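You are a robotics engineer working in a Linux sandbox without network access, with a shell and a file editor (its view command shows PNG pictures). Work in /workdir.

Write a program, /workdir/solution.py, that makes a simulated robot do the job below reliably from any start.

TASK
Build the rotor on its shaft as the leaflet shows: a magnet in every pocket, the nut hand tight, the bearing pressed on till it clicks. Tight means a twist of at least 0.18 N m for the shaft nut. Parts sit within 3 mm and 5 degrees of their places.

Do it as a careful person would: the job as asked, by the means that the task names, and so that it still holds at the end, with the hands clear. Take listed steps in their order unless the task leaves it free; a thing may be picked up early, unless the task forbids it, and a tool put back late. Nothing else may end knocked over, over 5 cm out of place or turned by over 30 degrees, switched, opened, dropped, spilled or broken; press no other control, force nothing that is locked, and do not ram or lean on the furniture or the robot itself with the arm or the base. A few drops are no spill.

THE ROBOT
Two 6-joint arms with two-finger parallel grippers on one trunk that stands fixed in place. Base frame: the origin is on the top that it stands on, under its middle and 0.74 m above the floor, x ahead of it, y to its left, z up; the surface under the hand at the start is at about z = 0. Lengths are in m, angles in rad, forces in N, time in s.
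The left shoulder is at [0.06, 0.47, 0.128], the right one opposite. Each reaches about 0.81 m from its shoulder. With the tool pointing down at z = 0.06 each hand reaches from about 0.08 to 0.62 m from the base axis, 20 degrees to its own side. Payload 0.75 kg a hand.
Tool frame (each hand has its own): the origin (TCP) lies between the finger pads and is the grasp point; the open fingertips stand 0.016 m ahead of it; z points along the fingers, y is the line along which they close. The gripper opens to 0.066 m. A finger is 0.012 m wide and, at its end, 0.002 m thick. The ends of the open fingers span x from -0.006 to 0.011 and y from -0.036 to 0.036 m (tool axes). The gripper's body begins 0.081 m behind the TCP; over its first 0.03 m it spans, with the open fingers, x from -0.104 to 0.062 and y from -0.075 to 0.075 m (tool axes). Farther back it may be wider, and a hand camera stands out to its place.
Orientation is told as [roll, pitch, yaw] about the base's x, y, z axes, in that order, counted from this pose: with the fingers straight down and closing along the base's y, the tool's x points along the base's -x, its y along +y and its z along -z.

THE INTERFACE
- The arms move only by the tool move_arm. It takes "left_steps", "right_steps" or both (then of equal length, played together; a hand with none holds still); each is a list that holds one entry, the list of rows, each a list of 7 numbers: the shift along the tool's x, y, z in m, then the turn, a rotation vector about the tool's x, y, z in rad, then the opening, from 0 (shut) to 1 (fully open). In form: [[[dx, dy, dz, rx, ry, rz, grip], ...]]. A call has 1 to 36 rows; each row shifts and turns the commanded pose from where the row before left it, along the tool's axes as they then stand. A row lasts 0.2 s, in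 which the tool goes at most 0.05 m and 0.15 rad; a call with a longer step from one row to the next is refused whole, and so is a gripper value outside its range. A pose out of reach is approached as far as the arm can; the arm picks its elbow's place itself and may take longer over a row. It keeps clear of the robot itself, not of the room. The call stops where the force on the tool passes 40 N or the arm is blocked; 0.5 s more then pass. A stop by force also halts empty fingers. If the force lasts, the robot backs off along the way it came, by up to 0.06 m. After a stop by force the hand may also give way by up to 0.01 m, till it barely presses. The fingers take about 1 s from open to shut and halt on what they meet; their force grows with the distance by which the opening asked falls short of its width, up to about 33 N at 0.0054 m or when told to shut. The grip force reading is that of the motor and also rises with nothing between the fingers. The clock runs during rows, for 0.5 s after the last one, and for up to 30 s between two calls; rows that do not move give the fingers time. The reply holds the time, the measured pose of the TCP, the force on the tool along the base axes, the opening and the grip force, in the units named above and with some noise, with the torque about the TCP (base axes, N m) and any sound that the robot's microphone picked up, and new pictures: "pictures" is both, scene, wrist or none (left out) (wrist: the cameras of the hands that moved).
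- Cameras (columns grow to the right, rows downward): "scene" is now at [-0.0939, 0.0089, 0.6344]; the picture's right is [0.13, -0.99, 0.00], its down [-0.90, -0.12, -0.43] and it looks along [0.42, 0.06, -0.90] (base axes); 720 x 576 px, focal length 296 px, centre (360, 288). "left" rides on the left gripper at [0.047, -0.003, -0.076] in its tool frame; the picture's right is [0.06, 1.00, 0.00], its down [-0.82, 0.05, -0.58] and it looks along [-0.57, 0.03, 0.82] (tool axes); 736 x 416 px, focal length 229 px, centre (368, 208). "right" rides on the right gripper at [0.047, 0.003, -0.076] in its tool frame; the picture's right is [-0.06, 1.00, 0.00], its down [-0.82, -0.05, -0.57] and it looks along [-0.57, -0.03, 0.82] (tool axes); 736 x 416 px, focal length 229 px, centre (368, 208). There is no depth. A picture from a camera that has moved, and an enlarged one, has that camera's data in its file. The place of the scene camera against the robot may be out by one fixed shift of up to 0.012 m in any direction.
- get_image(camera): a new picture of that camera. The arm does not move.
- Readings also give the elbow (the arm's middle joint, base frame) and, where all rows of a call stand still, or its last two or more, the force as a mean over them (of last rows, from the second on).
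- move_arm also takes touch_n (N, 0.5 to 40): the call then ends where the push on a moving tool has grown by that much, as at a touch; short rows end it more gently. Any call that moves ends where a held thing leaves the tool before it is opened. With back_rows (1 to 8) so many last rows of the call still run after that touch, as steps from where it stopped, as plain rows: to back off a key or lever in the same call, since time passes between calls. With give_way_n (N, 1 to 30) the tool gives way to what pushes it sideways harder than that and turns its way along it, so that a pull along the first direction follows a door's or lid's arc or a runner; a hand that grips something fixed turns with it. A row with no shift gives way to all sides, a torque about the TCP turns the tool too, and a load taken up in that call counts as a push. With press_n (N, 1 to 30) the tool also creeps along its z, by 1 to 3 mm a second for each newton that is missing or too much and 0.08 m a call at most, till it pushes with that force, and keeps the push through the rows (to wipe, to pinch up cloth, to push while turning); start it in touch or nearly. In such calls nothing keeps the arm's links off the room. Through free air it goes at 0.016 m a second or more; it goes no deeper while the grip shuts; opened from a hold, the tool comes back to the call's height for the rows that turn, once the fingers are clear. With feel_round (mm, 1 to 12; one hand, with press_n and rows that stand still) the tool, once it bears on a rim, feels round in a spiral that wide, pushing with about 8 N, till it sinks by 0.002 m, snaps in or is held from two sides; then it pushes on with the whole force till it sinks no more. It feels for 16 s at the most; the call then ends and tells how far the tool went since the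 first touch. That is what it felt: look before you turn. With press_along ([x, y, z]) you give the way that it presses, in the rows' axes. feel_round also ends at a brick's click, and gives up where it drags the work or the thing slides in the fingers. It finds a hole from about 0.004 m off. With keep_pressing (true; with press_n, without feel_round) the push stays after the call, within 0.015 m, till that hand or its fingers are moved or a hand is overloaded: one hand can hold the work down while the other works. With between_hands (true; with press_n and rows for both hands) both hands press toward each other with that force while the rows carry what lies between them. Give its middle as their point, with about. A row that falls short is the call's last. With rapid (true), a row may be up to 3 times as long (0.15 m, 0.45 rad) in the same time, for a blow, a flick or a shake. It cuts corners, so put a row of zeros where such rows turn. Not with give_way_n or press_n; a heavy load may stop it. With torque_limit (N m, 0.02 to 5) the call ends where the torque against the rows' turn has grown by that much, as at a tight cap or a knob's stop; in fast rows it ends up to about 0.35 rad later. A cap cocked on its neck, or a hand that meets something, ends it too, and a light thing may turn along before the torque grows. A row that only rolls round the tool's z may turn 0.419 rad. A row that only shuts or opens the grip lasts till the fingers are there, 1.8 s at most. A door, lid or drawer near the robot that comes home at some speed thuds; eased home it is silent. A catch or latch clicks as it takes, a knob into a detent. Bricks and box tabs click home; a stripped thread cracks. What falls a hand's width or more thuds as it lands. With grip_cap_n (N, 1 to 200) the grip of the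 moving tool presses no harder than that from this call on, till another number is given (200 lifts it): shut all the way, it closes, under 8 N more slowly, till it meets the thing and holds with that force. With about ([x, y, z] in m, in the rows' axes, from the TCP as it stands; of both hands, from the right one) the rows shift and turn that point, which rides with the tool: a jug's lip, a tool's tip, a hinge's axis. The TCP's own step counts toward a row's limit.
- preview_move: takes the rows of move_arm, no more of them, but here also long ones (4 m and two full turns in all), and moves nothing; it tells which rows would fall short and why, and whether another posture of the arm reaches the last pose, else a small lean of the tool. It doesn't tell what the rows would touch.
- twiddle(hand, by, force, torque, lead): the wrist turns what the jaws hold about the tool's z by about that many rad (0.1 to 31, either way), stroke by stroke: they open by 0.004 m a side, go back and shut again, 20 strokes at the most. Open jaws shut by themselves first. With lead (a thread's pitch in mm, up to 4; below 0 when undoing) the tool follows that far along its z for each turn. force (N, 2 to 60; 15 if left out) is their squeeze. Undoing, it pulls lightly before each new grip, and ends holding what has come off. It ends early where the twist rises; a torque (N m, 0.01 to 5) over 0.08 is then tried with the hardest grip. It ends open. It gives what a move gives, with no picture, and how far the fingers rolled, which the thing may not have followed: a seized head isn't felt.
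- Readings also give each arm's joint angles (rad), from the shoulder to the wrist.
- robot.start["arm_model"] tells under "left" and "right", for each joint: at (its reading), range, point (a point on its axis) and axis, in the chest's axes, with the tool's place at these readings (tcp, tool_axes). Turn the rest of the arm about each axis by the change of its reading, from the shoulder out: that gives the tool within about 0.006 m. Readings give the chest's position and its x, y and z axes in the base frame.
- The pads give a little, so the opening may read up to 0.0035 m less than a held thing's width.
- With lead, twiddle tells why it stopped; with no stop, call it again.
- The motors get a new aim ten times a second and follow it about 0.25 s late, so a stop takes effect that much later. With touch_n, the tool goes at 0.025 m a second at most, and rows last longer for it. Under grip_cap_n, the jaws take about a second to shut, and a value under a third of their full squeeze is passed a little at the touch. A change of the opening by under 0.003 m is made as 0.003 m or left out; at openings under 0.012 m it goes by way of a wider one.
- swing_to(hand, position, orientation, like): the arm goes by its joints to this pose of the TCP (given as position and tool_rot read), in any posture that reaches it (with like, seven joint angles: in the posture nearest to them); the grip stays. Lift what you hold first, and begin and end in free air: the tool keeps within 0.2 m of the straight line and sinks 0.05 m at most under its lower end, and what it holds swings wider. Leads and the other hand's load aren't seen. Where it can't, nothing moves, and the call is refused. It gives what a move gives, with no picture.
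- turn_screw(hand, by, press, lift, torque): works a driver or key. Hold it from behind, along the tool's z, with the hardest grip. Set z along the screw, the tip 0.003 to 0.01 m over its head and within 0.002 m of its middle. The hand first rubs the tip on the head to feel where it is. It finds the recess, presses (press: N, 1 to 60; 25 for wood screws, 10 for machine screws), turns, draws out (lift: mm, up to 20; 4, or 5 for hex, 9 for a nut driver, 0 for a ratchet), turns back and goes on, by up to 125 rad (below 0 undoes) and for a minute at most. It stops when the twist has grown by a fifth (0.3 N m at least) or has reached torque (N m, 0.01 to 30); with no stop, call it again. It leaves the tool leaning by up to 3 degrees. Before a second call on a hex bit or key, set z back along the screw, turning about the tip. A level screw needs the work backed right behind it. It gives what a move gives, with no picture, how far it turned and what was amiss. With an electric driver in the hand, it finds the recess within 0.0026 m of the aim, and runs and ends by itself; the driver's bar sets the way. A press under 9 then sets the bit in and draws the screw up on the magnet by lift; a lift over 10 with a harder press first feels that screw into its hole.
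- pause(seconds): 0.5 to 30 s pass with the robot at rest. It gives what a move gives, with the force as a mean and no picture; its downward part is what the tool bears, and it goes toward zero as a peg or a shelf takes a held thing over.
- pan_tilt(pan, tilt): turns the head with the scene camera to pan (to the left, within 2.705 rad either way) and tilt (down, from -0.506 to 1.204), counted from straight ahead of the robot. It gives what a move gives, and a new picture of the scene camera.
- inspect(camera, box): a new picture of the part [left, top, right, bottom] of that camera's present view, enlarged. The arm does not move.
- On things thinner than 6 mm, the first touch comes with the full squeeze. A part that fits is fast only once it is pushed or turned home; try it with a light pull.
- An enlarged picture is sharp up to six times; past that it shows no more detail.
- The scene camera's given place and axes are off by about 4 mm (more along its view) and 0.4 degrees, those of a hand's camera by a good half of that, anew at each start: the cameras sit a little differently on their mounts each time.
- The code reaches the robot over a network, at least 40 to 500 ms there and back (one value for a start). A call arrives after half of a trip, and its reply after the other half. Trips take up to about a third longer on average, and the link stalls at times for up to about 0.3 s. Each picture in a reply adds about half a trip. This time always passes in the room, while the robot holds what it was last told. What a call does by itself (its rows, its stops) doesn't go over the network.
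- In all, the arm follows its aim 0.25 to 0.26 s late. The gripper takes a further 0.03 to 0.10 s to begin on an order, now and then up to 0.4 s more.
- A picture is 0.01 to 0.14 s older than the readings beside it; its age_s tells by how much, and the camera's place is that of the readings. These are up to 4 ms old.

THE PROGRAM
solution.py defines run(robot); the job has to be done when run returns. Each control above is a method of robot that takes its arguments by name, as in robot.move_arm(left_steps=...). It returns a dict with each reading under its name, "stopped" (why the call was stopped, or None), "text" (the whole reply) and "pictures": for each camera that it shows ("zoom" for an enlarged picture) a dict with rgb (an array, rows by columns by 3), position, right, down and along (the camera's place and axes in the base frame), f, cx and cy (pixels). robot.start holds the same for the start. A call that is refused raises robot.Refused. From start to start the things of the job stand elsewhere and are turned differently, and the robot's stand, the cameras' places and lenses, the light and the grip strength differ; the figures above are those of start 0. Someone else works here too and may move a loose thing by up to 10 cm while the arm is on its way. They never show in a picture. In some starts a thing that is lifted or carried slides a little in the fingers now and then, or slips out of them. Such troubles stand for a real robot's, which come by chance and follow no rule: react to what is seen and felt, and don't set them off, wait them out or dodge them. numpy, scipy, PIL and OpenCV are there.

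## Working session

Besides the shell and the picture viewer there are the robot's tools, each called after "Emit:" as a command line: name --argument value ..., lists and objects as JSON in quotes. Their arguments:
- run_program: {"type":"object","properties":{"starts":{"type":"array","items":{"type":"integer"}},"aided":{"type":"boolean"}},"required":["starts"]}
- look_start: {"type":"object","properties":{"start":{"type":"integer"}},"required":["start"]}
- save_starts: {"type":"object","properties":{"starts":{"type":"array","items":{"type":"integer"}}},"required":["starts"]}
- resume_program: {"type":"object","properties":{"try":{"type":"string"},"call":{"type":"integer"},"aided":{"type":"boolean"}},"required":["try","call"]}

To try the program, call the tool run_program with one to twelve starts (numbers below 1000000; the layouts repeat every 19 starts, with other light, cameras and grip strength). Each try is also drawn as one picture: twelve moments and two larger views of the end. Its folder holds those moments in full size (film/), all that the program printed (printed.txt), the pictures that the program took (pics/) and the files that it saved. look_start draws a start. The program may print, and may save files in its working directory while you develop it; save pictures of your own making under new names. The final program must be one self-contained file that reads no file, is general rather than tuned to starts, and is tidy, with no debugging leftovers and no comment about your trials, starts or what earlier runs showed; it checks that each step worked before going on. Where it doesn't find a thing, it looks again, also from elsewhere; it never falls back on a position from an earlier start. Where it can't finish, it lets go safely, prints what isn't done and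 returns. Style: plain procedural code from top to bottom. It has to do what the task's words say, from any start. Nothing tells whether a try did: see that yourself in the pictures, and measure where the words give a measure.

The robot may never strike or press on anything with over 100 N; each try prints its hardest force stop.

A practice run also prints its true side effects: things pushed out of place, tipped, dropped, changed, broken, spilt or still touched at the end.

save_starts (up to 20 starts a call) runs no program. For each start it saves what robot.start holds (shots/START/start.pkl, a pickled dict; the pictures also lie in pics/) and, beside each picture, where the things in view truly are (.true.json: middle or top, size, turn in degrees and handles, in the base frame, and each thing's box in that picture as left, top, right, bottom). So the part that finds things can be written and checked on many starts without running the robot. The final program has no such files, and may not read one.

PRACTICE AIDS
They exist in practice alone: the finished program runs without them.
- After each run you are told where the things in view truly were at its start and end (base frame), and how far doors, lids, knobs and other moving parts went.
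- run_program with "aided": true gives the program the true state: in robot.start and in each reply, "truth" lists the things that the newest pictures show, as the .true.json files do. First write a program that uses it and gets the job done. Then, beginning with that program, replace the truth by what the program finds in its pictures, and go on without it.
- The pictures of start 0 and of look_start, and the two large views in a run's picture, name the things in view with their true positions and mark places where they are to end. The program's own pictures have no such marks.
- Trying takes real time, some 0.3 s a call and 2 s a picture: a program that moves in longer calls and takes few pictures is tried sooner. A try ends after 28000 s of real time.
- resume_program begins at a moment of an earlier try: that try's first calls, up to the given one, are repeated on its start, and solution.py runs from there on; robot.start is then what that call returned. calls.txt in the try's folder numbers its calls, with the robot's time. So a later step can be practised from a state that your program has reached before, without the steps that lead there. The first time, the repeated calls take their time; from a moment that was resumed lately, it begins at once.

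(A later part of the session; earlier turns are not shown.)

```bash
cd /workdir; sed -n 520,1000p solution.py
```

```text
    axes = Rotation.from_euler("xyz", reply[name + "_tool_rot"]).as_matrix() @ FINGERS_DOWN
    return pose(reply[name + "_position"], axes)


def make_arm(robot, name):
    model, chest = robot.start["arm_model"][name], np.array(robot.start["chest position"])
    used = [k for k, axis in enumerate(model["axis"]) if any(axis)]
    axes, points, at, limits = (np.array(model[key], float)[used] for key in ("axis", "point", "at", "range"))
    if axes[5] @ model["tool_axes"][2] < 0:  # the last joint is to count about the tool's z
        axes[5], at[5] = -axes[5], -at[5]
    home = pose(model["tcp"] + chest, Rotation.from_matrix(np.transpose(model["tool_axes"])).as_matrix())
    arm = SimpleNamespace(robot=robot, name=name, side=1 if name == "left" else -1,
                          axes=unit(axes), points=points + chest, at=at, limits=limits, home=home,
                          offsets=np.zeros(6), shift=np.zeros(3), lag=np.array([-FRICTION, FRICTION]),
                          aim=read_pose(robot.start, name), opening=FULL_GAP, barred=[])
    arm.lens = robot.start["pictures"][name]
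    arm.mount = inv(arm.aim) @ camera_pose(arm.lens)
    take_readings(arm, robot.start)
    return arm


def forward(arm, joints):
    """The tool's pose at these joint angles, and how it is nudged by a turn of each joint."""
    T, axes, points = np.eye(4), [], []
    for axis, point, R in zip(arm.axes, arm.points, rot(arm.axes * (joints - arm.at)[:, None])):
        axes.append(T[:3, :3] @ axis)
        points.append(apply(T, point))
        T = T @ pose(point - R @ point, R)
    T = T @ arm.home
    return T, np.c_[np.cross(axes, T[:3, 3] - np.array(points)), axes].T


def bearing(arm, T):
    x, y, _ = apply(T, (0, 0, -WRIST)) - arm.points[1]
    return np.arctan2(y, x)


def roll(arm, T):
    """About the last joint's angle for this pose."""
    turn = heading(T @ inv(arm.home)) - bearing(arm, T) + bearing(arm, arm.home)
    return wrap(arm.at[5] - turn)


def inverse(arm, T):
    """The joint angles that bring the tool to this pose, or as near as they can."""
    joints = np.r_[arm.at[:5], roll(arm, T)]
    joints[0] += arm.axes[0, 2] * (bearing(arm, T) - bearing(arm, arm.home))
    for _ in range(20):
        here, J = forward(arm, joints)
        step = np.linalg.solve(J.T @ J + 1e-6 * np.eye(6), J.T @ difference(T, here))
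        joints += step * min(1, 0.4 / max(np.abs(step).max(), 1e-9))
        if np.abs(step).max() < 1e-5:
            break
    return wrap(joints)


def joints_for(arm, T):
    """What the joints read when the tool truly is at this pose."""
    return wrap(inverse(arm, shifted(T, -arm.shift)) - arm.offsets)


def true_pose(arm, joints):
    return shifted(forward(arm, joints + arm.offsets)[0], arm.shift)


def take_readings(arm, reply):
    arm.reply = reply
    arm.read = read_pose(reply, arm.name)
    arm.joints = inverse(arm, arm.read)
    arm.tool = true_pose(arm, arm.joints)
    arm.gap = reply[arm.name + "_finger_gap"]


def command(arm, aims, rest=2, **options):
    """Takes the commanded pose through the given read poses, a row for each, and then rests.
    Rows are rounded as the robot takes them, so that the commanded pose stays known."""
    steps = []
    for aim in aims:
        whole = inv(arm.aim) @ aim
        for left in range(int(max(norm(whole[:3, 3]) / 0.049, norm(rotvec(whole)) / 0.147)) + 1, 0, -1):
            whole = inv(arm.aim) @ aim
            steps.append(np.r_[np.round(whole[:3, 3] / left, 4), np.round(rotvec(whole) / left, 3)])
            arm.aim = arm.aim @ pose(steps[-1][:3], rot(steps[-1][3:]))
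    rows = [[*map(float, step), float(np.clip(arm.opening / FULL_GAP, 0, 1))] for step in steps + [np.zeros(6)] * rest]
    for k in range(0, len(rows), 36):
        reply = arm.robot.move_arm(**{arm.name + "_steps": [rows[k:k + 36]]}, **options)
        take_readings(arm, reply)
        if reply["stopped"]:
            arm.aim = arm.read
            if arm.opening == 0 and "left the tool" in reply["text"]:
                raise Slipped
            return False
        if "as far as the arm can" in reply["text"]:
            arm.aim = forward(arm, arm.joints + arm.lag.mean(0))[0]
            return False
    return True


def line(arm, A, B, stride):
    """Poses on the straight way from A to B. The tool turns the way that its last joint allows."""
    turn = wrap(bearing(arm, B) - bearing(arm, A)) - joints_for(arm, B)[5] + joints_for(arm, A)[5]
    swing = rotvec(rz(-turn) @ B[:3, :3] @ A[:3, :3].T)
    shift = B[:3, 3] - A[:3, 3]
    count = int(max(norm(shift) / stride, (abs(turn) + norm(swing)) / 0.125)) + 1
    shares = np.arange(1, count + 1) / count
    return [pose(A[:3, 3] + s * shift, rz(s * turn) @ rot(s * swing) @ A[:3, :3]) for s in shares]


def hand_pose(position, yaw):
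    """The tool with its fingers straight down. At yaw 0 its camera is on the side of -x."""
    return pose(position, rz(yaw) @ FINGERS_DOWN)


def learn_lag(arm, goal, sense):
    """Learns from how far the joints, last turned in this sense, have stayed short of the goal. A joint that
    trails in free air by more than any lag explains shows that the commanded pose is not where it was thought."""
    rates = np.where(np.array([[-1], [1]]) == sense, 0.8, 0.3 * np.abs(sense))
    arm.lag += rates * np.clip(goal - arm.joints, -0.03, 0.03)
    half = np.clip(np.diff(arm.lag, axis=0)[0] / 2, 0.3 * FRICTION, 2.5 * FRICTION)
    arm.lag = np.clip(arm.lag.mean(0), -LOADED, LOADED) + [-half, half]
    trail = inverse(arm, arm.aim) - arm.joints
    lost = np.abs(trail) > LOADED + 3.5 * FRICTION
    if lost.any() and arm.tool[2, 3] > CRUISE - 0.02:
        arm.aim = forward(arm, arm.joints + np.where(lost, sense * FRICTION, trail))[0]
        arm.lag = np.where(lost, [-FRICTION, FRICTION], arm.lag)


def drive(arm, path, rest=2, learn=True, **options):
    """Takes the joints through a path of readings, kept off their ends, with each command ahead by the joint's lag."""
    path = np.clip(path, *(arm.limits + (0.06, -0.06)).T)
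    aims, reached, sense = [], arm.joints, np.zeros(6)
    for joints in path:
        going = np.abs(joints - reached) > FINEST
        sense, reached = np.where(going, np.sign(joints - reached), sense), np.where(going, joints, reached)
        aims.append(forward(arm, joints + arm.lag.mean(0) + sense * np.diff(arm.lag, axis=0)[0] / 2)[0])
    done = command(arm, aims, rest, **options)
    if done and learn:
        learn_lag(arm, path[-1], sense)
    return done


def move(arm, T, stride=0.035, **options):
    return drive(arm, [joints_for(arm, P) for P in line(arm, arm.tool, T, stride)], **options)


def settle(arm, T, slack, tries=8):
    """Brings the tool to within slack of the pose: sideways (mm), in height (mm), in turn (degrees)."""
    weights = 1 / (np.repeat(slack, (2, 1, 3)) * np.repeat([MM, DEG], 3))
    for _ in range(tries):
        miss = difference(T, arm.tool) * weights
        if max(norm(miss[:2]), abs(miss[2]), norm(miss[3:])) < 1:
            return True
        J = forward(arm, arm.joints + arm.offsets)[1] * weights[:, None]
        step = np.linalg.solve(J.T @ J + np.diag((0.025 / FINEST) ** 2), J.T @ miss)
        for _ in range(2):
            free = np.abs(step) > FINEST
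            step = np.linalg.solve((J * free).T @ (J * free) + np.diag((0.025 / FINEST) ** 2), (J * free).T @ miss)
        if not drive(arm, [arm.joints + step]):
            break
    return False


def upward_force(arm):
    return arm.reply.get(arm.name + "_mean force", arm.reply[arm.name + "_wrist_force"])[2]


def glide(arm, T, slack):
    """On to the pose along its z in short steps, each of which corrects the one before.
    Tells whether the way was free."""
    rise = (arm.tool[:3, 3] - T[:3, 3]) @ -T[:3, 2]
    for left in np.linspace(rise, 0, max(1, round(rise / 0.0045)) + 1)[1:]:
        step, lag = shifted(T, -left * T[:3, 2]), arm.lag.copy()
        done = move(arm, step)
        short, force = (step[:3, 3] - arm.tool[:3, 3]) @ T[:3, 2], upward_force(arm)
        if arm.reply["stopped"] or (short > 0.002 and force > 12) or (short > 0.005 and (force > 7 or not done)):
            arm.lag = lag
            return False
    if slack:
        settle(arm, T, (slack, 1.5, 0.8), 4)
    return True


def touch_down(arm, T, way, beyond):
    """Nears the pose along the way in short steps, till the tool bears on something or is that far beyond.
    Tells whether it bears."""
    if move(arm, shifted(T, -0.012 * way), 0.005):
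        settle(arm, shifted(T, -0.012 * way), (1.2, 2, 1), 4)
    free = min(upward_force(arm), 1)
    for depth in np.arange(-0.009, beyond, 0.003):
        if arm.reply["stopped"]:
            return True
        step = shifted(T, depth * way)
        move(arm, step, 0.003, learn=False, rest=3)
        if upward_force(arm) - free > (4 if depth > -0.004 else 8):
            return True
    return False


def push(arm, T, force):
    """Stays at the pose and bears down with that force."""
    joints = joints_for(arm, T)
    return drive(arm, [joints - force * forward(arm, joints + arm.offsets)[1][2] / STIFFNESS], rest=3, learn=False)


def relax(arm):
    """Takes the strain off the arm, whether or not it still holds anything."""
    with suppress(Slipped):
        drive(arm, [arm.joints], learn=False)


def spare_reach(arm, T):
    return STRETCH - norm(apply(T, (0, 0, -WRIST)) - arm.shift - arm.points[1])


def within_reach(arm, T):
    """The pose, drawn toward the shoulder if need be."""
    while spare_reach(arm, T) < 0.005:
        T = shifted(T, rz(bearing(arm, T)) @ (-0.003, 0, 0))
    return T


def at_height(T, z):
    return shifted(T, (z - T[2, 3]) * UP)


def is_tilted(T):
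    """Whether the fingers are far from pointing straight down."""
    return np.pi - lean(T) > 12 * DEG


def is_at(arm, T, slack):
    return norm(difference(T, arm.tool) * np.repeat((1, 0.1), 3)) < slack


def cross(arm, T):
    """Through free air to the pose: on a straight line or, with tilted fingers, by an even turn of all joints."""
    if not is_tilted(arm.tool) and not is_tilted(T):
        return move(arm, T)
    goal = joints_for(arm, T)
    count = int(np.abs(goal - arm.joints).max() / 0.07) + 2
    return drive(arm, list(np.linspace(arm.joints, goal, count)[1:]))


def gets_to(arm, T):
    """Up, across and down to the pose. After a stop it tries again from higher up, and by way of
    the open middle where the robot's own body is in the way. Tells whether the hand got there."""
    for height in CRUISE + 0.035 * (is_tilted(arm.tool) or is_tilted(T)) + np.array([0, 0.025, 0.05]):
        if "robot's body" in arm.reply["text"] and arm.tool[2, 3] > 0.15:
            command(arm, [shifted(arm.read, 0.04 * unit(arm.read[:3, 3] * (1, 1, 0) + (0.05, 0, 0)) + 0.015 * UP)])
            cross(arm, hand_pose((0.24, 0.15 * arm.side, 0.21), 0))
        start, end = (within_reach(arm, at_height(P, max(height, P[2, 3]))) for P in (arm.tool, T))
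        if arm.tool[2, 3] < height - 0.01 and not move(arm, start, 0.02, rest=0, learn=False) and arm.reply["stopped"]:
            continue
        if not cross(arm, end) and (arm.reply["stopped"] or not is_at(arm, end, 0.03)):
            continue
        if norm(end[:3, 3] - T[:3, 3]) < 0.001 or move(arm, T, 0.02):
            return True
        if not arm.reply["stopped"]:
            return is_at(arm, T, 0.012)
    if arm.reply["stopped"]:
        raise Trouble("something is in the %s hand's way" % arm.name)
    return False


def travel(arm, T):
    if not gets_to(arm, T):
        raise Trouble("the %s arm does not reach far enough" % arm.name)


def park(arm):
    place = hand_pose((0.27, 0.44 * arm.side, 0.22), 0)
    if norm(arm.tool[:3, 3] - place[:3, 3]) > 0.04:
        travel(arm, place)


def set_opening(arm, gap):
    arm.opening = gap
    with suppress(Slipped):
        command(arm, [], rest=3)


# ---------------------------------------------------------------- looking at the table


def scene_view(robot):
    """The table as one enlarged picture, put together from tiles."""
    whole = robot.get_image(camera="scene")["pictures"]["scene"]
    camera, size = camera_pose(whole), np.array(whole["rgb"].shape[1::-1])
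    tile = size // 3
    pixels = project(make_view(whole, camera), CELLS[:, None] + grid(CELL / 2, CELL / 2)).reshape(-1, 2)
    low, high = (np.clip(end, 0, size).astype(int) for end in (pixels.min(0) - 10, pixels.max(0)))
    rgb = cv2.resize(whole["rgb"], None, fx=3, fy=3, interpolation=cv2.INTER_CUBIC)
    for u in range(low[0], high[0], tile[0]):
        for v in range(low[1], high[1], tile[1]):
            corner = np.minimum((u, v), size - tile)
            left, top, right, bottom = box = [*map(int, corner), *map(int, corner + tile)]
            zoom = robot.inspect(camera="scene", box=box)["pictures"]["zoom"]
            rgb[3 * top:3 * bottom, 3 * left:3 * right] = cv2.resize(zoom["rgb"], tuple(3 * tile))
    return make_view(dict(rgb=rgb, f=3 * whole["f"], cx=3 * whole["cx"], cy=3 * whole["cy"]), camera)


def hide_sheets(view):
    """Hides the leaflet, whose drawings look like the parts, and other paper.
    Gives, for each sheet, the points of the table that it covers."""
    points = grid(0.7, 0.004) + (0.3, 0, 0)
    side = int(np.sqrt(len(points)))
    colours = sample(view.image, project(view, points).reshape(side, side, 2))
    against_table = colours / np.median(colours.reshape(-1, 3)[norm(points - (0.15, 0, 0)) < 0.25], 0)
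    warmth = against_table[..., 0] / against_table[..., 2]
    white = (against_table[..., 0] > 1.12) & (warmth > 1.1) & (warmth < 1.3) | (colours.min(-1) > 240)
    white &= ((points[:, 0] > 0) & (points[:, 0] < 0.75) & (np.abs(points[:, 1]) < 0.6)).reshape(side, side)
    count, labels, stats, _ = cv2.connectedComponentsWithStats(white.astype(np.uint8))
    sheets = [points[labels.ravel() == k] for k in range(1, count) if stats[k, cv2.CC_STAT_AREA] > 500]
    for sheet in sheets:
        hide(view, sheet)
    return sheets


def coloured_like(view, part, T):
    """Discs and tray are yellow, stack and stand are not. The small parts mirror what is around them."""
    corners = apply(T, part.solid)
    points = corners.mean(0) + (corners - corners.mean(0)) * np.linspace(0.55, 0.85, 6)[:, None, None]
    red, _, blue = sample(view.image, project(view, points)).T
    return part.radius < 0.02 or (np.median(red / blue) > 1.22) == (part is A_DISC or part is A_TRAY)


def find_in_scene(view, part, count=1, rest=0.0):
    """The places of so many parts of a kind that lie at the height rest, or of fewer if they aren't all seen."""
    pixel = np.clip(part.radius / 14, 1.8 * MM, 4 * MM)
    found = locate(view, part, CELLS + rest * UP, CELL / 2, pixel, count + 5)
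    found = [T for share, T in found if share > 0.55 and coloured_like(view, part, T)][:count]
    for T in found:
        hide(view, apply(T, part.solid))
    return found


def hand_view(arm, centre, radius):
    """The enlarged part of the hand camera's picture that shows a ball round the centre."""
    camera, lens = arm.tool @ arm.mount, arm.lens
    size = np.array(lens["rgb"].shape[1::-1])
    point = apply(inv(camera), centre)
    half = size / size[1] * np.clip(1.2 * radius * lens["f"] / point[2], size[1] / 12, size[1] / 2.1)
    middle = np.clip(point[:2] / point[2] * lens["f"] + (lens["cx"], lens["cy"]), half, size - half)
    box = [*map(int, middle - half), *map(int, middle + half)]
    picture = arm.robot.inspect(camera=arm.name, box=box)["pictures"]["zoom"]
    view = make_view(picture, camera)
    for solid in finger_solids(arm.gap):
        hide(view, apply(arm.tool, solid))
    return view


# ---------------------------------------------------------------- calibration

# Places round the stand to look from: distance, height, and degrees aside from the way to the shoulder.
LOOKOUTS = [(0.06, 0.2, 0), (0.1, 0.17, 40), (0.11, 0.16, -20), (0.17, 0.11, 10), (0.09, 0.19, 20), (0.14, 0.14, -10)]


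def measure_mount(arm):
    """Finds where the hand's camera truly sits, from its view of the fingers."""
    view = make_view(arm.robot.get_image(camera=arm.name)["pictures"][arm.name], arm.mount)
    edges = finger_edges(arm.gap)
    T = best_places(view, [pose()], edges, grid(0.009, 0.001, np.arange(-6, 7) * 0.002), 0.0008)[0]
    T = fit(view, T, edges, (5, 5, 5, 0.1, 0.1, 0.2), (2, 1.5, 1, 0.6, 0.5, 0.4))
    if support(view, T, edges)[0] < 0.8:
        return False
    arm.mount = inv(T) @ arm.mount
    return True


def sight_stand(view, stand, doubt):
    """The stand's pose as this view has it, if it is within doubt (m) of where it is expected."""
    edges = unshaded(view, stand, STAND_BASE, STAND_SOLIDS)
    shifts = grid(doubt, 0.002, np.linspace(-0.7, 0.7, 9) * doubt)
    T = best_places(view, turned(stand, range(-12, 13, 3)), thinned(edges, 90), shifts, 0.002)[0]
    T = fit(view, T, edges, (10, 10, 10, 5, 5, 5), (5, 4, 3, 2, 1.5, 1))
    results = []
    for turn in grid(9 * DEG, 3 * DEG):
        guess = nudged(T, np.r_[0, 0, 0, turn])
        edges = unshaded(view, guess, STAND, STAND_SOLIDS)
        guess = fit(view, guess, edges, (10, 10, 10, 5, 5, 5), (4, 2.5, 1.5, 1, 0.6))
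        results.append((*support(view, guess, edges), guess))
    share, seen, T = max(results, key=lambda entry: entry[0])
    return T if share > 0.72 and seen > 80 else None


def solve_offsets(arm, stand, sights):
    """Sets the joints' offsets so that all sights (joints, the stand in the tool's frame) agree."""
    def misses(x):
        arm.offsets, arm.shift = x[:6], x[6:]
        middle = pose((0, 0, 0.06))
        rows = [difference(true_pose(arm, joints) @ seen @ middle, stand @ middle) for joints, seen in sights]
        scaled = np.array(rows) / np.repeat([0.4 * MM, 0.2 * DEG], 3)
        return np.r_[scaled.ravel(), x[:6] / (3 * DEG), x[6:] / (8 * MM, 8 * MM, 2 * MM)]

    misses(least_squares(misses, np.r_[arm.offsets, arm.shift], x_scale=0.01, loss="soft_l1").x)
    arm.tool = true_pose(arm, arm.joints)


def calibrate(arm, stand):
    """Looks at the stand from several sides to learn how the arm's readings are off. Gives the views."""
    towards_arm = arm.points[1, :2] - stand[:2, 3]
    beyond_reach = max(0, norm(towards_arm) - 0.55)
    sights, views, mounted = [], [], measure_mount(arm)
    for distance, height, aside in LOOKOUTS:
        azimuth = np.arctan2(towards_arm[1], towards_arm[0]) - arm.side * aside * DEG
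        move(arm, hand_pose(stand[:3, 3] + rz(azimuth) @ (distance + beyond_reach, 0, height), azimuth + np.pi), rest=3)
        mounted = mounted or measure_mount(arm)
        view = hand_view(arm, stand[:3, 3] + 0.05 * UP, 0.08 if sights else 0.13)
        T = sight_stand(view, stand, 0.016 if sights else 0.05)
        if mounted and T is not None:
            sights.append((arm.joints, inv(arm.tool) @ T))
            view.camera = stand @ inv(T) @ view.camera
            views.append(view)
            solve_offsets(arm, stand, sights)
        if len(sights) == 4:
            break
    if len(sights) < 2:
        raise Trouble("the %s hand's camera does not find the shaft's stand" % arm.name)
    return views


def face_key(stand, views):
    """The stand's pose, turned so that its x points to the key: the dark stripe on the shaft."""
    heights = np.linspace(55, 80, 12)
    shades = []
    for T in turned(stand, (0, 90, 180, 270)):
        seen = []
        for view in views:
            stripe, middle = (project(view, apply(T, cuboid([r], [0], heights))) for r in (8.6, 0))
            if unit(view.camera[:2, 3] - T[:2, 3]) @ T[:2, 0] > 0.15 and in_sight(view, stripe).all():
                light = np.percentile(sample(view.image, np.array([stripe, middle])), 90)
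                seen.append(np.median(sample(view.image, stripe[None])) / light)
        shades.append(np.mean(seen) if seen else 0.8)
    return turned(stand, [90 * np.argmin(shades)])[0]


# ---------------------------------------------------------------- choosing hand and grasp


def filled(xs, ys, zs):
    return cuboid(*(np.linspace(low, high, int((high - low) / 10) + 2) for low, high in (xs, ys)), zs)


CROSSBAR = filled((-35, 35), (-75, 75), (-75, -112))
BODY = np.vstack([CROSSBAR, filled((30, 65), (-12, 12), (-72, -100)), filled((-110, -30), (-24, 24), (-100, -150)),
                  cuboid((-35, 0, 35), (-35, 0, 35), (-150, -195, -240))])
POLE = np.vstack([cylinder(62, 0, 0), cylinder(62, 500, 500) - (0.175, 0, 0)])
ENOUGH = 0.003  # the least room that a pose has to leave
HEAVY_REACH = 0.6  # farther out, the shoulder does not lift the stack


def on_rotor(job, P):
    return norm(P[:2, 3] - job.stand[:2, 3]) < 0.045 and P[2, 3] > COLLAR - 0.005


def fixtures(job):
    """The low things that are screwed to the table: the stand's base, the tray, the pegs' bar."""
    screw = cylinder(4.5, 0, 8)
    solids = [apply(job.stand, A_STAND.solid), apply(job.tray, A_TRAY.solid), apply(job.tray, TRAY_PLATE)]
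    solids += [apply(job.stand, screw + (x, y, 0.0072)) for x, y in product((-0.043, 0.043), repeat=2)]
    solids += [apply(job.tray, screw + (0, y, 0)) for y in (-0.081, 0.081)]
    solids += [np.vstack([cylinder(16, 0, 14), cylinder(6, 0, 21)]) + peg for peg in job.pegs]
    if len(job.pegs) == 2:
        x, y, _ = job.pegs[1] - job.pegs[0]
        bar = np.vstack([PEG_FOOT @ rz(np.arctan2(y, x)).T + peg for peg in job.pegs])
        solids += [bar, screw + np.mean(job.pegs, 0)]
    return solids


def fixed_solids(job):
    """The robot's pole and shoulders, shifted as the calibration has it, the fixtures, and the sheets."""
    shift = np.mean([arm.shift for arm in job.arms], 0) * (1, 1, 0)
    bases = [cylinder(72, 0, 200) + arm.points[0] * (1, 1, 0) + shift for arm in job.arms]
    sheets = [np.vstack([sheet, sheet + (0.07, 0, 0.27)]) for sheet in job.sheets]
    return [POLE + shift, *bases, *fixtures(job), *sheets]


def loose_solids(job, but=None):
    return [apply(P, part.solid) for part in LOOSE for P in job.lying[part.name] if P is not but]
```

```bash
cd /workdir; sed -n 1000,1450p solution.py
```

```text
def obstacles(job, but=None):
    """The planes that bound each solid on the table, but for the part at that pose, and the rotor if it is there."""
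    sizes = [(8.3, 0, 98), (6.3, 0, 123)]
    if but is None or not on_rotor(job, but):
        sizes += [(28, 0, 88), (16, 0, 111)]
    solids = fixed_solids(job) + loose_solids(job, but) + [apply(job.stand, cylinder(*size)) for size in sizes]
    return [ConvexHull(points).equations for points in solids]


def clearance(solids, points):
    return min((points @ planes[:, :3].T + planes[:, 3]).max(1).min() for planes in solids)


def room(arm, T, gap, solids):
    """How far the tool at this pose is from the nearest limit: a solid, the arm's reach, a joint's end,
    a pose that the arm has failed to reach."""
    corners = np.array(finger_solids(gap)).reshape(2, -1, 4, 3)
    fingers = apply(T, np.linspace(corners[:, :-1], corners[:, 1:], 4).reshape(-1, 3)) + 0.003 * UP
    body = apply(T, BODY)
    spare_turn = arm.limits[5, 1] - abs(roll(arm, T) - arm.offsets[5])
    if is_tilted(T):
        joints = joints_for(arm, T)
        to_ends = np.r_[joints - arm.limits[:, 0], arm.limits[:, 1] - joints]
        spare_turn = min(to_ends.min(), joints[4] - 0.3, 1.9 - abs(joints[3]))
    outline = body if is_tilted(T) else apply(T, CROSSBAR)
    from_base = norm((outline - arm.shift - arm.points[0])[:, :2]).min() - 0.097
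    from_barred = [norm(difference(T, B) * np.repeat((1, 0.05), 3)) - 0.04 for B in arm.barred]
    return min(clearance(solids, body), body[:, 2].min(), from_base, 3 * clearance(solids, fingers),
               spare_reach(arm, T), 0.1 * (spare_turn - 4 * DEG), *from_barred)


def merit(room_left):
    """More room is better, but beyond 25 mm hardly so."""
    return np.minimum(room_left, 0.025 + 0.05 * (room_left - 0.025))


def open_for(part):
    return min(part.width + 0.012, FULL_GAP)


def grasp_pose(part, P, turn):
    """The tool's pose to hold the part that is at P, turned so far about the part's axis."""
    return P @ pose(axes=rz(turn)) @ hand_pose((part.pad, 0, part.tips + TIPS), 0)


def grasp_turns(part):
    return np.arange(0, 360, part.period if part is A_NUT or part is A_MAGNET else 10) * DEG


def rooms(job, arm, part, P, rise):
    """The room at P and on the way up from there, for each of the part's grasps."""
    solids = obstacles(job, P)
    tools = [grasp_pose(part, P, turn) for turn in grasp_turns(part)]
    return np.array([min(room(arm, T, open_for(part), solids), spare_reach(arm, shifted(T, rise * UP))) for T in tools])


def rooms_to_mount(job, arm, part, seat):
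    """The room at the seat for each of the part's grasps. Where the seat is a little tight
    for both hands, the best that can be had counts as enough."""
    rise = 0.04 if part is A_MAGNET else SHAFT_TIP + 0.006 - seat[2, 3]
    by_hand = {hand.name: rooms(job, hand, part, seat, rise) for hand in job.arms}
    return by_hand[arm.name] + np.clip(2 * ENOUGH - np.max(list(by_hand.values())), 0, 0.015)


def best_turn(job, arm, part, P, seat):
    """The grasp with the most room for taking the part and for mounting it, or else for taking it.
    Gives its turn, the room for taking and the room for both."""
    to_take = rooms(job, arm, part, P, 0.025)
    to_mount = rooms_to_mount(job, arm, part, seat)
    both = np.minimum(to_take, to_mount if part.name in KEYWAYS else to_mount.max())
    swings = np.abs([roll(arm, grasp_pose(part, P, turn)) - arm.joints[5] for turn in grasp_turns(part)])
    best = np.argmax(merit(both if both.max() > ENOUGH else to_take) - 0.0005 * swings)
    return grasp_turns(part)[best], to_take[best], both[best]


def choose(job, part, seat):
    """The hand and the part of this kind that suit each other best, and whether that hand can mount it at once."""
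    options = []
    for arm, P in product(job.arms, job.lying[part.name]):
        _, to_take, both = best_turn(job, arm, part, P, seat)
        ease = min(0.12, *(spare_reach(arm, grasp_pose(part, Q, 0)) for Q in (P, seat)))
        options.append((both > ENOUGH, merit(both if both > ENOUGH else to_take) + 0.03 * ease, arm, P))
    at_once, _, arm, P = max(options, key=lambda option: option[:2])
    return arm, P, at_once


def levelled(part, P):
    """The pose in which the part stands exactly upright where it is at P."""
    middle = apply(P, part.height / 2 * UP)
    return pose(middle - part.height / 2 * UP, rz(np.arctan2(P[1, 0], P[0, 0])))


def room_to_go_on(job, part, P):
    """The room that either hand has to take the part at P or, if it isn't upright,
    the room that one of them has to spare in setting it up."""
    if abs(P[2, 2]) < 0.9:
        plan = plan_fetch(job, part, P)
        return plan.room - 2 * ENOUGH if plan.sets_up else -2 * ENOUGH
    return min(rooms(job, arm, part, levelled(part, P), 0.025).max() for arm in job.arms)


def free_spots(job, near):
    """Bare places on the table. Those come first that are near, open, and in reach of both hands."""
    solids = obstacles(job)
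    spots = np.array([spot for spot in grid(0.36, 0.024) + (0.2, 0, 0) if 0 < spot[0] < 0.42])
    gaps = np.array([clearance(solids, spot[None] + 0.002 * UP) for spot in spots])
    patches = sample(job.view.image, project(job.view, spots[:, None] + grid(0.032, 0.004)))
    bare = (gaps > 0.04) & (np.ptp(patches, axis=1).max(1) < 0.3 * patches.mean((1, 2)))
    reach = np.array([min(spare_reach(arm, hand_pose(spot + 0.07 * UP, 0)) for arm in job.arms) for spot in spots])
    costs = norm(spots - near * (1, 1, 0)) - 3 * np.minimum(reach, 0.025) - 3 * np.minimum(gaps, 0.07)
    return spots[bare][np.argsort(costs[bare])]


def plan_put(job, arm, part, held, axes, gap):
    """The tool's pose to put the held part down at a free spot, with these axes but for a turn about
    the vertical: where there is room, and if possible also for the next grip."""
    solids, middle, fallbacks = obstacles(job), part.height / 2 * UP, []
    for spot in free_spots(job, arm.tool[:3, 3])[:100]:
        options = []
        for angle in np.arange(0, 360, 30) * DEG:
            P = pose(spot - rz(angle) @ axes @ middle, rz(angle) @ axes)
            T = shifted(P, -apply(P, part.solid)[:, 2].min() * UP) @ inv(held)
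            options.append((merit(room(arm, T, gap, solids)) - 0.001 * abs(roll(arm, T)), T))
        for worth, T in sorted(options, key=lambda option: -option[0])[:4]:
            if worth > 0:
                later = room_to_go_on(job, part, T @ held)
                if min(worth, later) > 2 * ENOUGH:
                    return T
                fallbacks.append((min(worth, 2 * ENOUGH) + np.clip(later, -2 * ENOUGH, 2 * ENOUGH) / 4, T))
    if not fallbacks:
        raise Trouble("there is no room to put the %s down" % part.name)
    return max(fallbacks, key=lambda option: option[0])[1]


def fetch_options(job, arm, part, P, spare, aside):
    """Grips on a part however it lies, with the opening so much wider than it, and so far (a share of
    its length) off its middle. Best are those after which a turn about the closing line sets it up."""
    solids, corners, middle = obstacles(job, P), apply(P, part.solid), apply(P, part.height / 2 * UP)
    lines = [P[:3, :3] @ rz(a * DEG)[:, 1] for a in range(0, 360, {"magnet": 90, "nut": 30}.get(part.name, 10))]
    for y, pitch in product(lines + [P[:3, 2], -P[:3, 2]], np.array([0, 40, -47]) * DEG):
        slope, y = abs(y[2]), unit(y * (1, 1, 0))
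        if slope > 0.6:
            continue
        x, gap = np.cross(UP, y), min(np.ptp(corners @ y) + spare, FULL_GAP)
        turns = np.arctan2(P[:3, 2] @ x, P[2, 2]) + np.pi * np.arange(-1, 2)
        turns = [turn for turn in turns if -53 * DEG < pitch + turn < 46 * DEG and abs(P[:3, 2] @ y) < 0.6]
        axes = rot(pitch * y) @ np.c_[x, y, -UP]
        T = pose(middle + aside * np.ptp(corners @ x) * x, axes) @ pose((-0.0035, 0, 0.006 - TIPS))
        lowest = min(apply(T, finger)[:, 2].min() for finger in finger_solids(gap))
        T = shifted(T, -axes[:, 2] * max(0, corners[:, 2].min() - lowest) / np.cos(pitch))
        room_left = min(room(arm, shifted(T, -back * axes[:, 2]), gap, solids) for back in (0, 0.03))
        if part is A_STACK:
            room_left = min(room_left, HEAVY_REACH - norm((middle - arm.points[1])[:2]))
        sets_up = bool(turns) and room_left > (2 * ENOUGH if pitch != 0 else 0)
        turn = rot(turns[0] * y) if sets_up and abs(turns[0]) > 10 * DEG else np.eye(3)
        failures = sum(norm(middle - place) < 0.008 and abs(y @ across) > 0.9 for place, across in job.failed)
        worth = merit(room_left) + 0.03 * sets_up - 0.03 * slope - 0.005 * abs(pitch) - 0.006 * failures
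        yield SimpleNamespace(worth=worth, room=room_left, arm=arm, tool=T, gap=gap, turn=turn, sets_up=sets_up)


def plan_fetch(job, part, P):
    """The best grip on a part however it lies. Narrow ones are tried only where it is cramped."""
    options = []
    for spare, aside in [(0.012, 0), (0.007, 0), (0.007, 0.3), (0.007, -0.3)][:4 if part is A_MAGNET else 2]:
        options += [option for arm in job.arms for option in fetch_options(job, arm, part, P, spare, aside)]
        best = max(options, key=lambda option: option.worth)
        if best.worth > 3 * ENOUGH:
            break
    return best


# ---------------------------------------------------------------- taking and putting down


def see_keyway(view, part, T):
    """The part's pose, turned so that its x points to its keyway."""
    options, scores = turned(T, np.arange(0, 360, part.period or 3)), []
    for P in options:
        offset, contrast, _, _ = measure(view, P, KEYWAYS[part.name], 0.8 * MM)
        scores.append(np.sum(np.sqrt(contrast) * np.exp(-(offset / (0.5 * MM)) ** 2)))
    edges = np.vstack([part.outline, part.detail])
    return fit(view, options[np.argmax(scores)], edges, (1, 1, 1, 0.3, 0.3, 5), (0.8, 0.6, 0.5, 0.4))


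def see_lying(arm, part, P, half):
    """The pose of the part that lies upright, if the hand's camera finds it within half of P."""
    view = hand_view(arm, P[:3, 3] + part.height / 2 * UP, max(part.radius, part.height / 2) + half)
    share, T = locate(view, part, [P[:3, 3]], half, max(0.001, part.radius / 25), 6)[0]
    if share < 0.6:
        return None
    if part.name in KEYWAYS:
        return see_keyway(view, part, T)
    return min(turned(T, np.arange(0, 360, part.period or 10)), key=lambda Q: abs(wrap(heading(Q) - heading(P))))


def holds(arm, part):
    return abs(arm.gap + 0.0008 - part.width) < 0.003


def see_held(arm, part, held, just_taken=False):
    """The part's pose in the tool's frame. Just taken, it is at the height at which it lay; later it may have slid."""
    if not holds(arm, part):
        raise Slipped
    view = hand_view(arm, apply(arm.tool @ held, (0, 0, part.height / 2)), max(part.radius, part.height / 2) + 0.01)
    view.camera, view.hidden[:] = arm.mount, 0
    edges = part.outline if just_taken else np.vstack([part.outline, part.detail])
    slides = np.arange(-3, max(10, (part.height - part.tips) / MM), 1.5)
    if just_taken:
        doubt, changes = (2, 0.5, 0.5, 0.4, 0.4, 3), [(x, 0) for x in (0, 0.7, -0.7, 1.5, -1.5)]
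    else:
        doubt, changes = (0.4, 0.5, 1.5, 0.5, 0.5, 1.5), [(0, z) for z in slides]
    results = []
    for x, z in changes:
        T = fit(view, shifted(held, (x * MM, 0, z * MM)), edges, doubt, (1, 0.6, 0.5, 0.4))
        results.append((closeness(view, T, edges) - 0.02 * abs(x) - 0.01 * min(abs(z), 8), T))
    if not just_taken and max(share for share, _ in results) < 0.55:
        shifts = cuboid(np.arange(-5, 6), [0], slides)
        T = closest_fit(view, turned(held, range(-9, 10, 3)), edges, shifts, (1, 0.5, 1.5, 1, 3, 3))
        results.append((closeness(view, T, edges) - 0.15, T))
    share, T = max(results, key=lambda entry: entry[0])
    return T if share > 0.3 else held


def use(job, arm):
    job.last = arm
    for other in job.arms:
        if other is not arm:
            park(other)


def forget(job, part, P):
    job.lying[part.name] = [Q for Q in job.lying[part.name] if Q is not P]


def let_go(arm, gap):
    """Opens to the gap and takes the hand up."""
    relax(arm)
    set_opening(arm, gap)
    move(arm, within_reach(arm, at_height(arm.tool, max(0.15, arm.tool[2, 3]))), 0.01)


def lifts(arm):
    """Takes up what has just been gripped, unless a light pull shows that it is fast."""
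    start = arm.tool
    for rise in (0.005, 0.009):
        move(arm, shifted(start, rise * UP), learn=False, rest=3)
        if upward_force(arm) < -10 and arm.tool[2, 3] < start[2, 3] + rise / 2:
            return False
    move(arm, shifted(start, 0.025 * UP), 0.006, rest=1)
    return True


def go_over(job, arm, part, P, seat):
    """Takes the open hand over the part. Tells whether the arm gets there."""
    grasp = grasp_pose(part, P, best_turn(job, arm, part, P, seat)[0])
    over = at_height(grasp, max(0.075, P[2, 3] + part.height + 0.035))
    arm.opening = open_for(part)
    if gets_to(arm, over):
        return True
    arm.barred.append(grasp)
    return False


def take(job, arm, part, P, seat):
    """Picks up the upright part under the hand, that was seen at P. Gives its pose in the tool's frame, or None."""
    hover = arm.tool[2, 3]
    forget(job, part, P)
    P = see_lying(arm, part, P, 0.008 if part is A_MAGNET else 0.02)
    if P is None:
        return None
    turn = best_turn(job, arm, part, P, seat)[0]
    above = shifted(grasp_pose(part, P, turn), (part.height - part.tips + 0.005) * UP)
    if abs(roll(arm, above) - arm.joints[5]) > 25 * DEG:
        if not gets_to(arm, at_height(above, hover)):
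            arm.barred.append(grasp_pose(part, P, turn))
            return None
    else:
        move(arm, at_height(above, hover), rest=0, learn=False)
    move(arm, above, 0.01)
    settle(arm, above, (1, 2, 1), 4)
    P = see_lying(arm, part, P, 0.005)
    if P is None:
        return None
    grasp = grasp_pose(part, P, turn)
    if not glide(arm, grasp, 0.8):
        return None
    set_opening(arm, 0)
    if not holds(arm, part):
        return None
    held = inv(arm.tool) @ P
    held[1, 3] = 0
    held = see_held(arm, part, held, just_taken=True)
    move(arm, shifted(grasp, 0.025 * UP), 0.006, rest=1)
    return held


def put_down(job, arm, part, held, axes, gap):
    """Sets the held part on a free spot, with these axes but for a turn about the vertical. Gives its pose."""
    for _ in range(4):
        T = plan_put(job, arm, part, held, axes, gap)
        if gets_to(arm, shifted(T, 0.03 * UP)):
            touch_down(arm, T, -UP, 0.012)
        if arm.gap < 0.002:
            raise Slipped
        if is_at(arm, T, 0.018):
            P = arm.tool @ held
            let_go(arm, gap)
            return shifted(P, -apply(P, part.solid)[:, 2].min() * UP)
        arm.barred.append(T)
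    raise Trouble("the %s hand finds no place to put the %s down" % (arm.name, part.name))


def relay(job, arm, part, held):
    """Puts the upright part down where either hand can take it."""
    job.lying[part.name].append(levelled(part, put_down(job, arm, part, held, np.eye(3), open_for(part))))


# ---------------------------------------------------------------- mounting


def wiggle(arm, T, radius, turn):
    """Presses toward the pose while circling round it and twisting to and fro."""
    path = []
    for s in np.linspace(0, 1, 24):
        a, r = 6 * np.pi * s, radius * min(1, 0.25 + s, 8 * (1 - s))
        change = np.array([r * np.cos(a), r * np.sin(a), 0, 0, 0, turn * np.sin(5 * np.pi * s)])
        path.append(joints_for(arm, nudged(T, change)))
    drive(arm, path, learn=False)


def lower(arm, held, seat, step, wiggles):
    """Takes the held part down to the seat, wiggling it where it catches. Gives how far above the seat it stays."""
    tries, height = 0, (arm.tool @ held)[2, 3]
    while height > seat[2, 3] + 0.0012:
        goal = max(min(seat[2, 3] - 0.0005, height - 0.003), height - step)
        move(arm, at_height(seat, goal) @ inv(held), 0.003, learn=False, rest=3)
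        before, height = height, (arm.tool @ held)[2, 3]
        if height > seat[2, 3] + 0.0012 and before - height < 0.4 * (before - goal):
            if tries == wiggles or height < seat[2, 3] + 0.0025:
                break
            tries += 1
            wiggle(arm, at_height(seat, height - 0.005) @ inv(held), (0.8 + 0.6 * tries) * MM, (0.5 + tries) * DEG)
            height = (arm.tool @ held)[2, 3]
    return height - seat[2, 3]


def turn_seat(job, arm, part, held, seat):
    """Of the seat's equal turns, the one that leaves the hand the most room."""
    solids = obstacles(job, seat)
    options = [seat] if part.name in KEYWAYS else turned(seat, grasp_turns(part) / DEG)

    def worth(S):
        tool = S @ inv(held)
        camera_outside = (S[:3, 3] - job.stand[:3, 3])[:2] @ tool[:2, 0] > 0.01
        return merit(room(arm, tool, open_for(part), solids)) + 0.02 * camera_outside

    return max(options, key=worth)


def slide_on(arm, part, held, seat):
    """Brings the part over the shaft's tip, takes it down as far as it goes, and lets go."""
    travel(arm, at_height(seat, SHAFT_TIP + 0.018) @ inv(held))
    held = see_held(arm, part, held)
    glide(arm, at_height(seat, SHAFT_TIP + 0.004) @ inv(held), 1)
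    glide(arm, at_height(seat, 0.112 if part is A_BEARING else 0.101) @ inv(held), 0.6)
    lower(arm, held, seat, 0.006, 4)
    let_go(arm, open_for(part))


def see_stack(job, arm, held=None):
    """The hand's view of the mounted stack, and the stack's pose in it."""
    stack = at_height(job.stand, STACK_FOOT)
    view = hand_view(arm, stack[:3, 3] + 0.025 * UP, 0.035)
    if held is not None:
        hide(view, apply(arm.tool @ held, A_MAGNET.solid), 5)
    hide(view, apply(job.stand, cylinder(8.3, 81, 122)), 3)
    T = fit(view, stack, STACK, (1.5, 1.5, 0.5, 0.2, 0.2, 3), (2, 1.5, 1, 0.6, 0.5, 0.4))
    return view, T if support(view, T, STACK)[0] > 0.6 else stack


def drop_in(job, arm, held, seat):
    """Sets the magnet into its pocket and lets go. Where it misses the pocket, it tries a little to the side.
    Tells whether it has let go."""
    in_stack = inv(at_height(job.stand, STACK_FOOT)) @ seat
    travel(arm, at_height(seat, STACK_TOP + 0.02) @ inv(held))
    for x, y in [(0, 0), (0, 0), (0.8, 0), (-0.8, 0), (0, 0.6), (0, -0.6), (1.6, 0), (-1.6, 0), (2.4, 0), (-2.4, 0)]:
        held = see_held(arm, A_MAGNET, held)
        pocket = see_stack(job, arm, held)[1] @ in_stack @ pose((x * MM, y * MM, 0))
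        glide(arm, at_height(pocket, STACK_TOP + 0.002) @ inv(held), 0.5)
        if lower(arm, held, at_height(pocket, STACK_TOP - 0.01), 0.005, 1) < 0.005:
            let_go(arm, open_for(A_MAGNET))
            return True
        move(arm, at_height(seat, STACK_TOP + 0.02) @ inv(held), 0.005)
    return False


def mount(job, arm, part, held, seat):
    """Puts the held part in its place, turned as suits the hand. Tells whether it has let go."""
    seat = turn_seat(job, arm, part, held, seat)
    if part is A_MAGNET:
        return drop_in(job, arm, held, seat)
    slide_on(arm, part, held, seat)
    return True


def see_on_shaft(job, arm, part, low, high):
    """The part's pose, if it is on the shaft between these heights."""
    middle = job.stand[:3, 3] + (low + high + part.height) / 2 * UP
    view = hand_view(arm, middle, part.radius + 0.008 + (high - low) / 4)
    hide(view, apply(job.stand, cylinder(6.3, min((high + part.height) / MM, 112), 122)), 3)
    edges = NUT_CROWN if part is A_NUT else part.outline
    poses = turned(job.stand, np.arange(0, part.period or 1, 4))
    T = closest_fit(view, poses, edges, grid(0.002, 0.001, np.arange(low, high, MM)), (1, 1, 1.5, 0.3, 0.3, 5))
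    hide(view, apply(job.stand, cylinder(8.3 if T[2, 3] < 0.085 else 6.3, (T[2, 3] + part.height) / MM, 122)), 3)
    return T if closeness(view, T, edges) > 0.42 and coloured_like(view, part, T) else None


def pocket_is_filled(job, arm, seat):
    """A magnet's end is as light as the stack's top, an empty pocket is dark. Nor may the magnet stand out."""
    view, stack = see_stack(job, arm)
    pocket = stack @ inv(at_height(job.stand, STACK_FOOT)) @ seat
    patches = [apply(pocket, cuboid(xs, np.arange(-6, 7), [32])) for xs in ((-1.5, 0, 1.5), (-4.2, 4))]
    inside, around = (np.median(sample(view.image, project(view, patch)[None])) for patch in patches)
    scores = [closeness(view, shifted(pocket, z * MM * UP), MAGNET_END) for z in range(25)]
    return inside > 0.7 * around and max(scores[4:]) < max(max(scores[:4]) + 0.2, 0.7)


def is_seated(job, arm, part, seat):
    """Looks from above whether the part is in its place."""
    if part is A_MAGNET:
        return pocket_is_filled(job, arm, seat)
    P = see_on_shaft(job, arm, part, seat[2, 3] - 0.002, 0.112)
    return P is not None and P[2, 3] < seat[2, 3] + 0.004


# ---------------------------------------------------------------- tightening the nut and pressing the bearing

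TIGHT = 0.32  # N m, leaving the joint's friction and a margin over the 0.18 that is asked


def twist(arm):
    return arm.reply[arm.name + "_ft_torque"][2]


def rolled(arm, T, angle):
    """The pose, turned about its own z so that the last joint reads this angle."""
    return T @ pose(axes=rz(angle - joints_for(arm, T)[5]))


def roll_range(job, arm):
```

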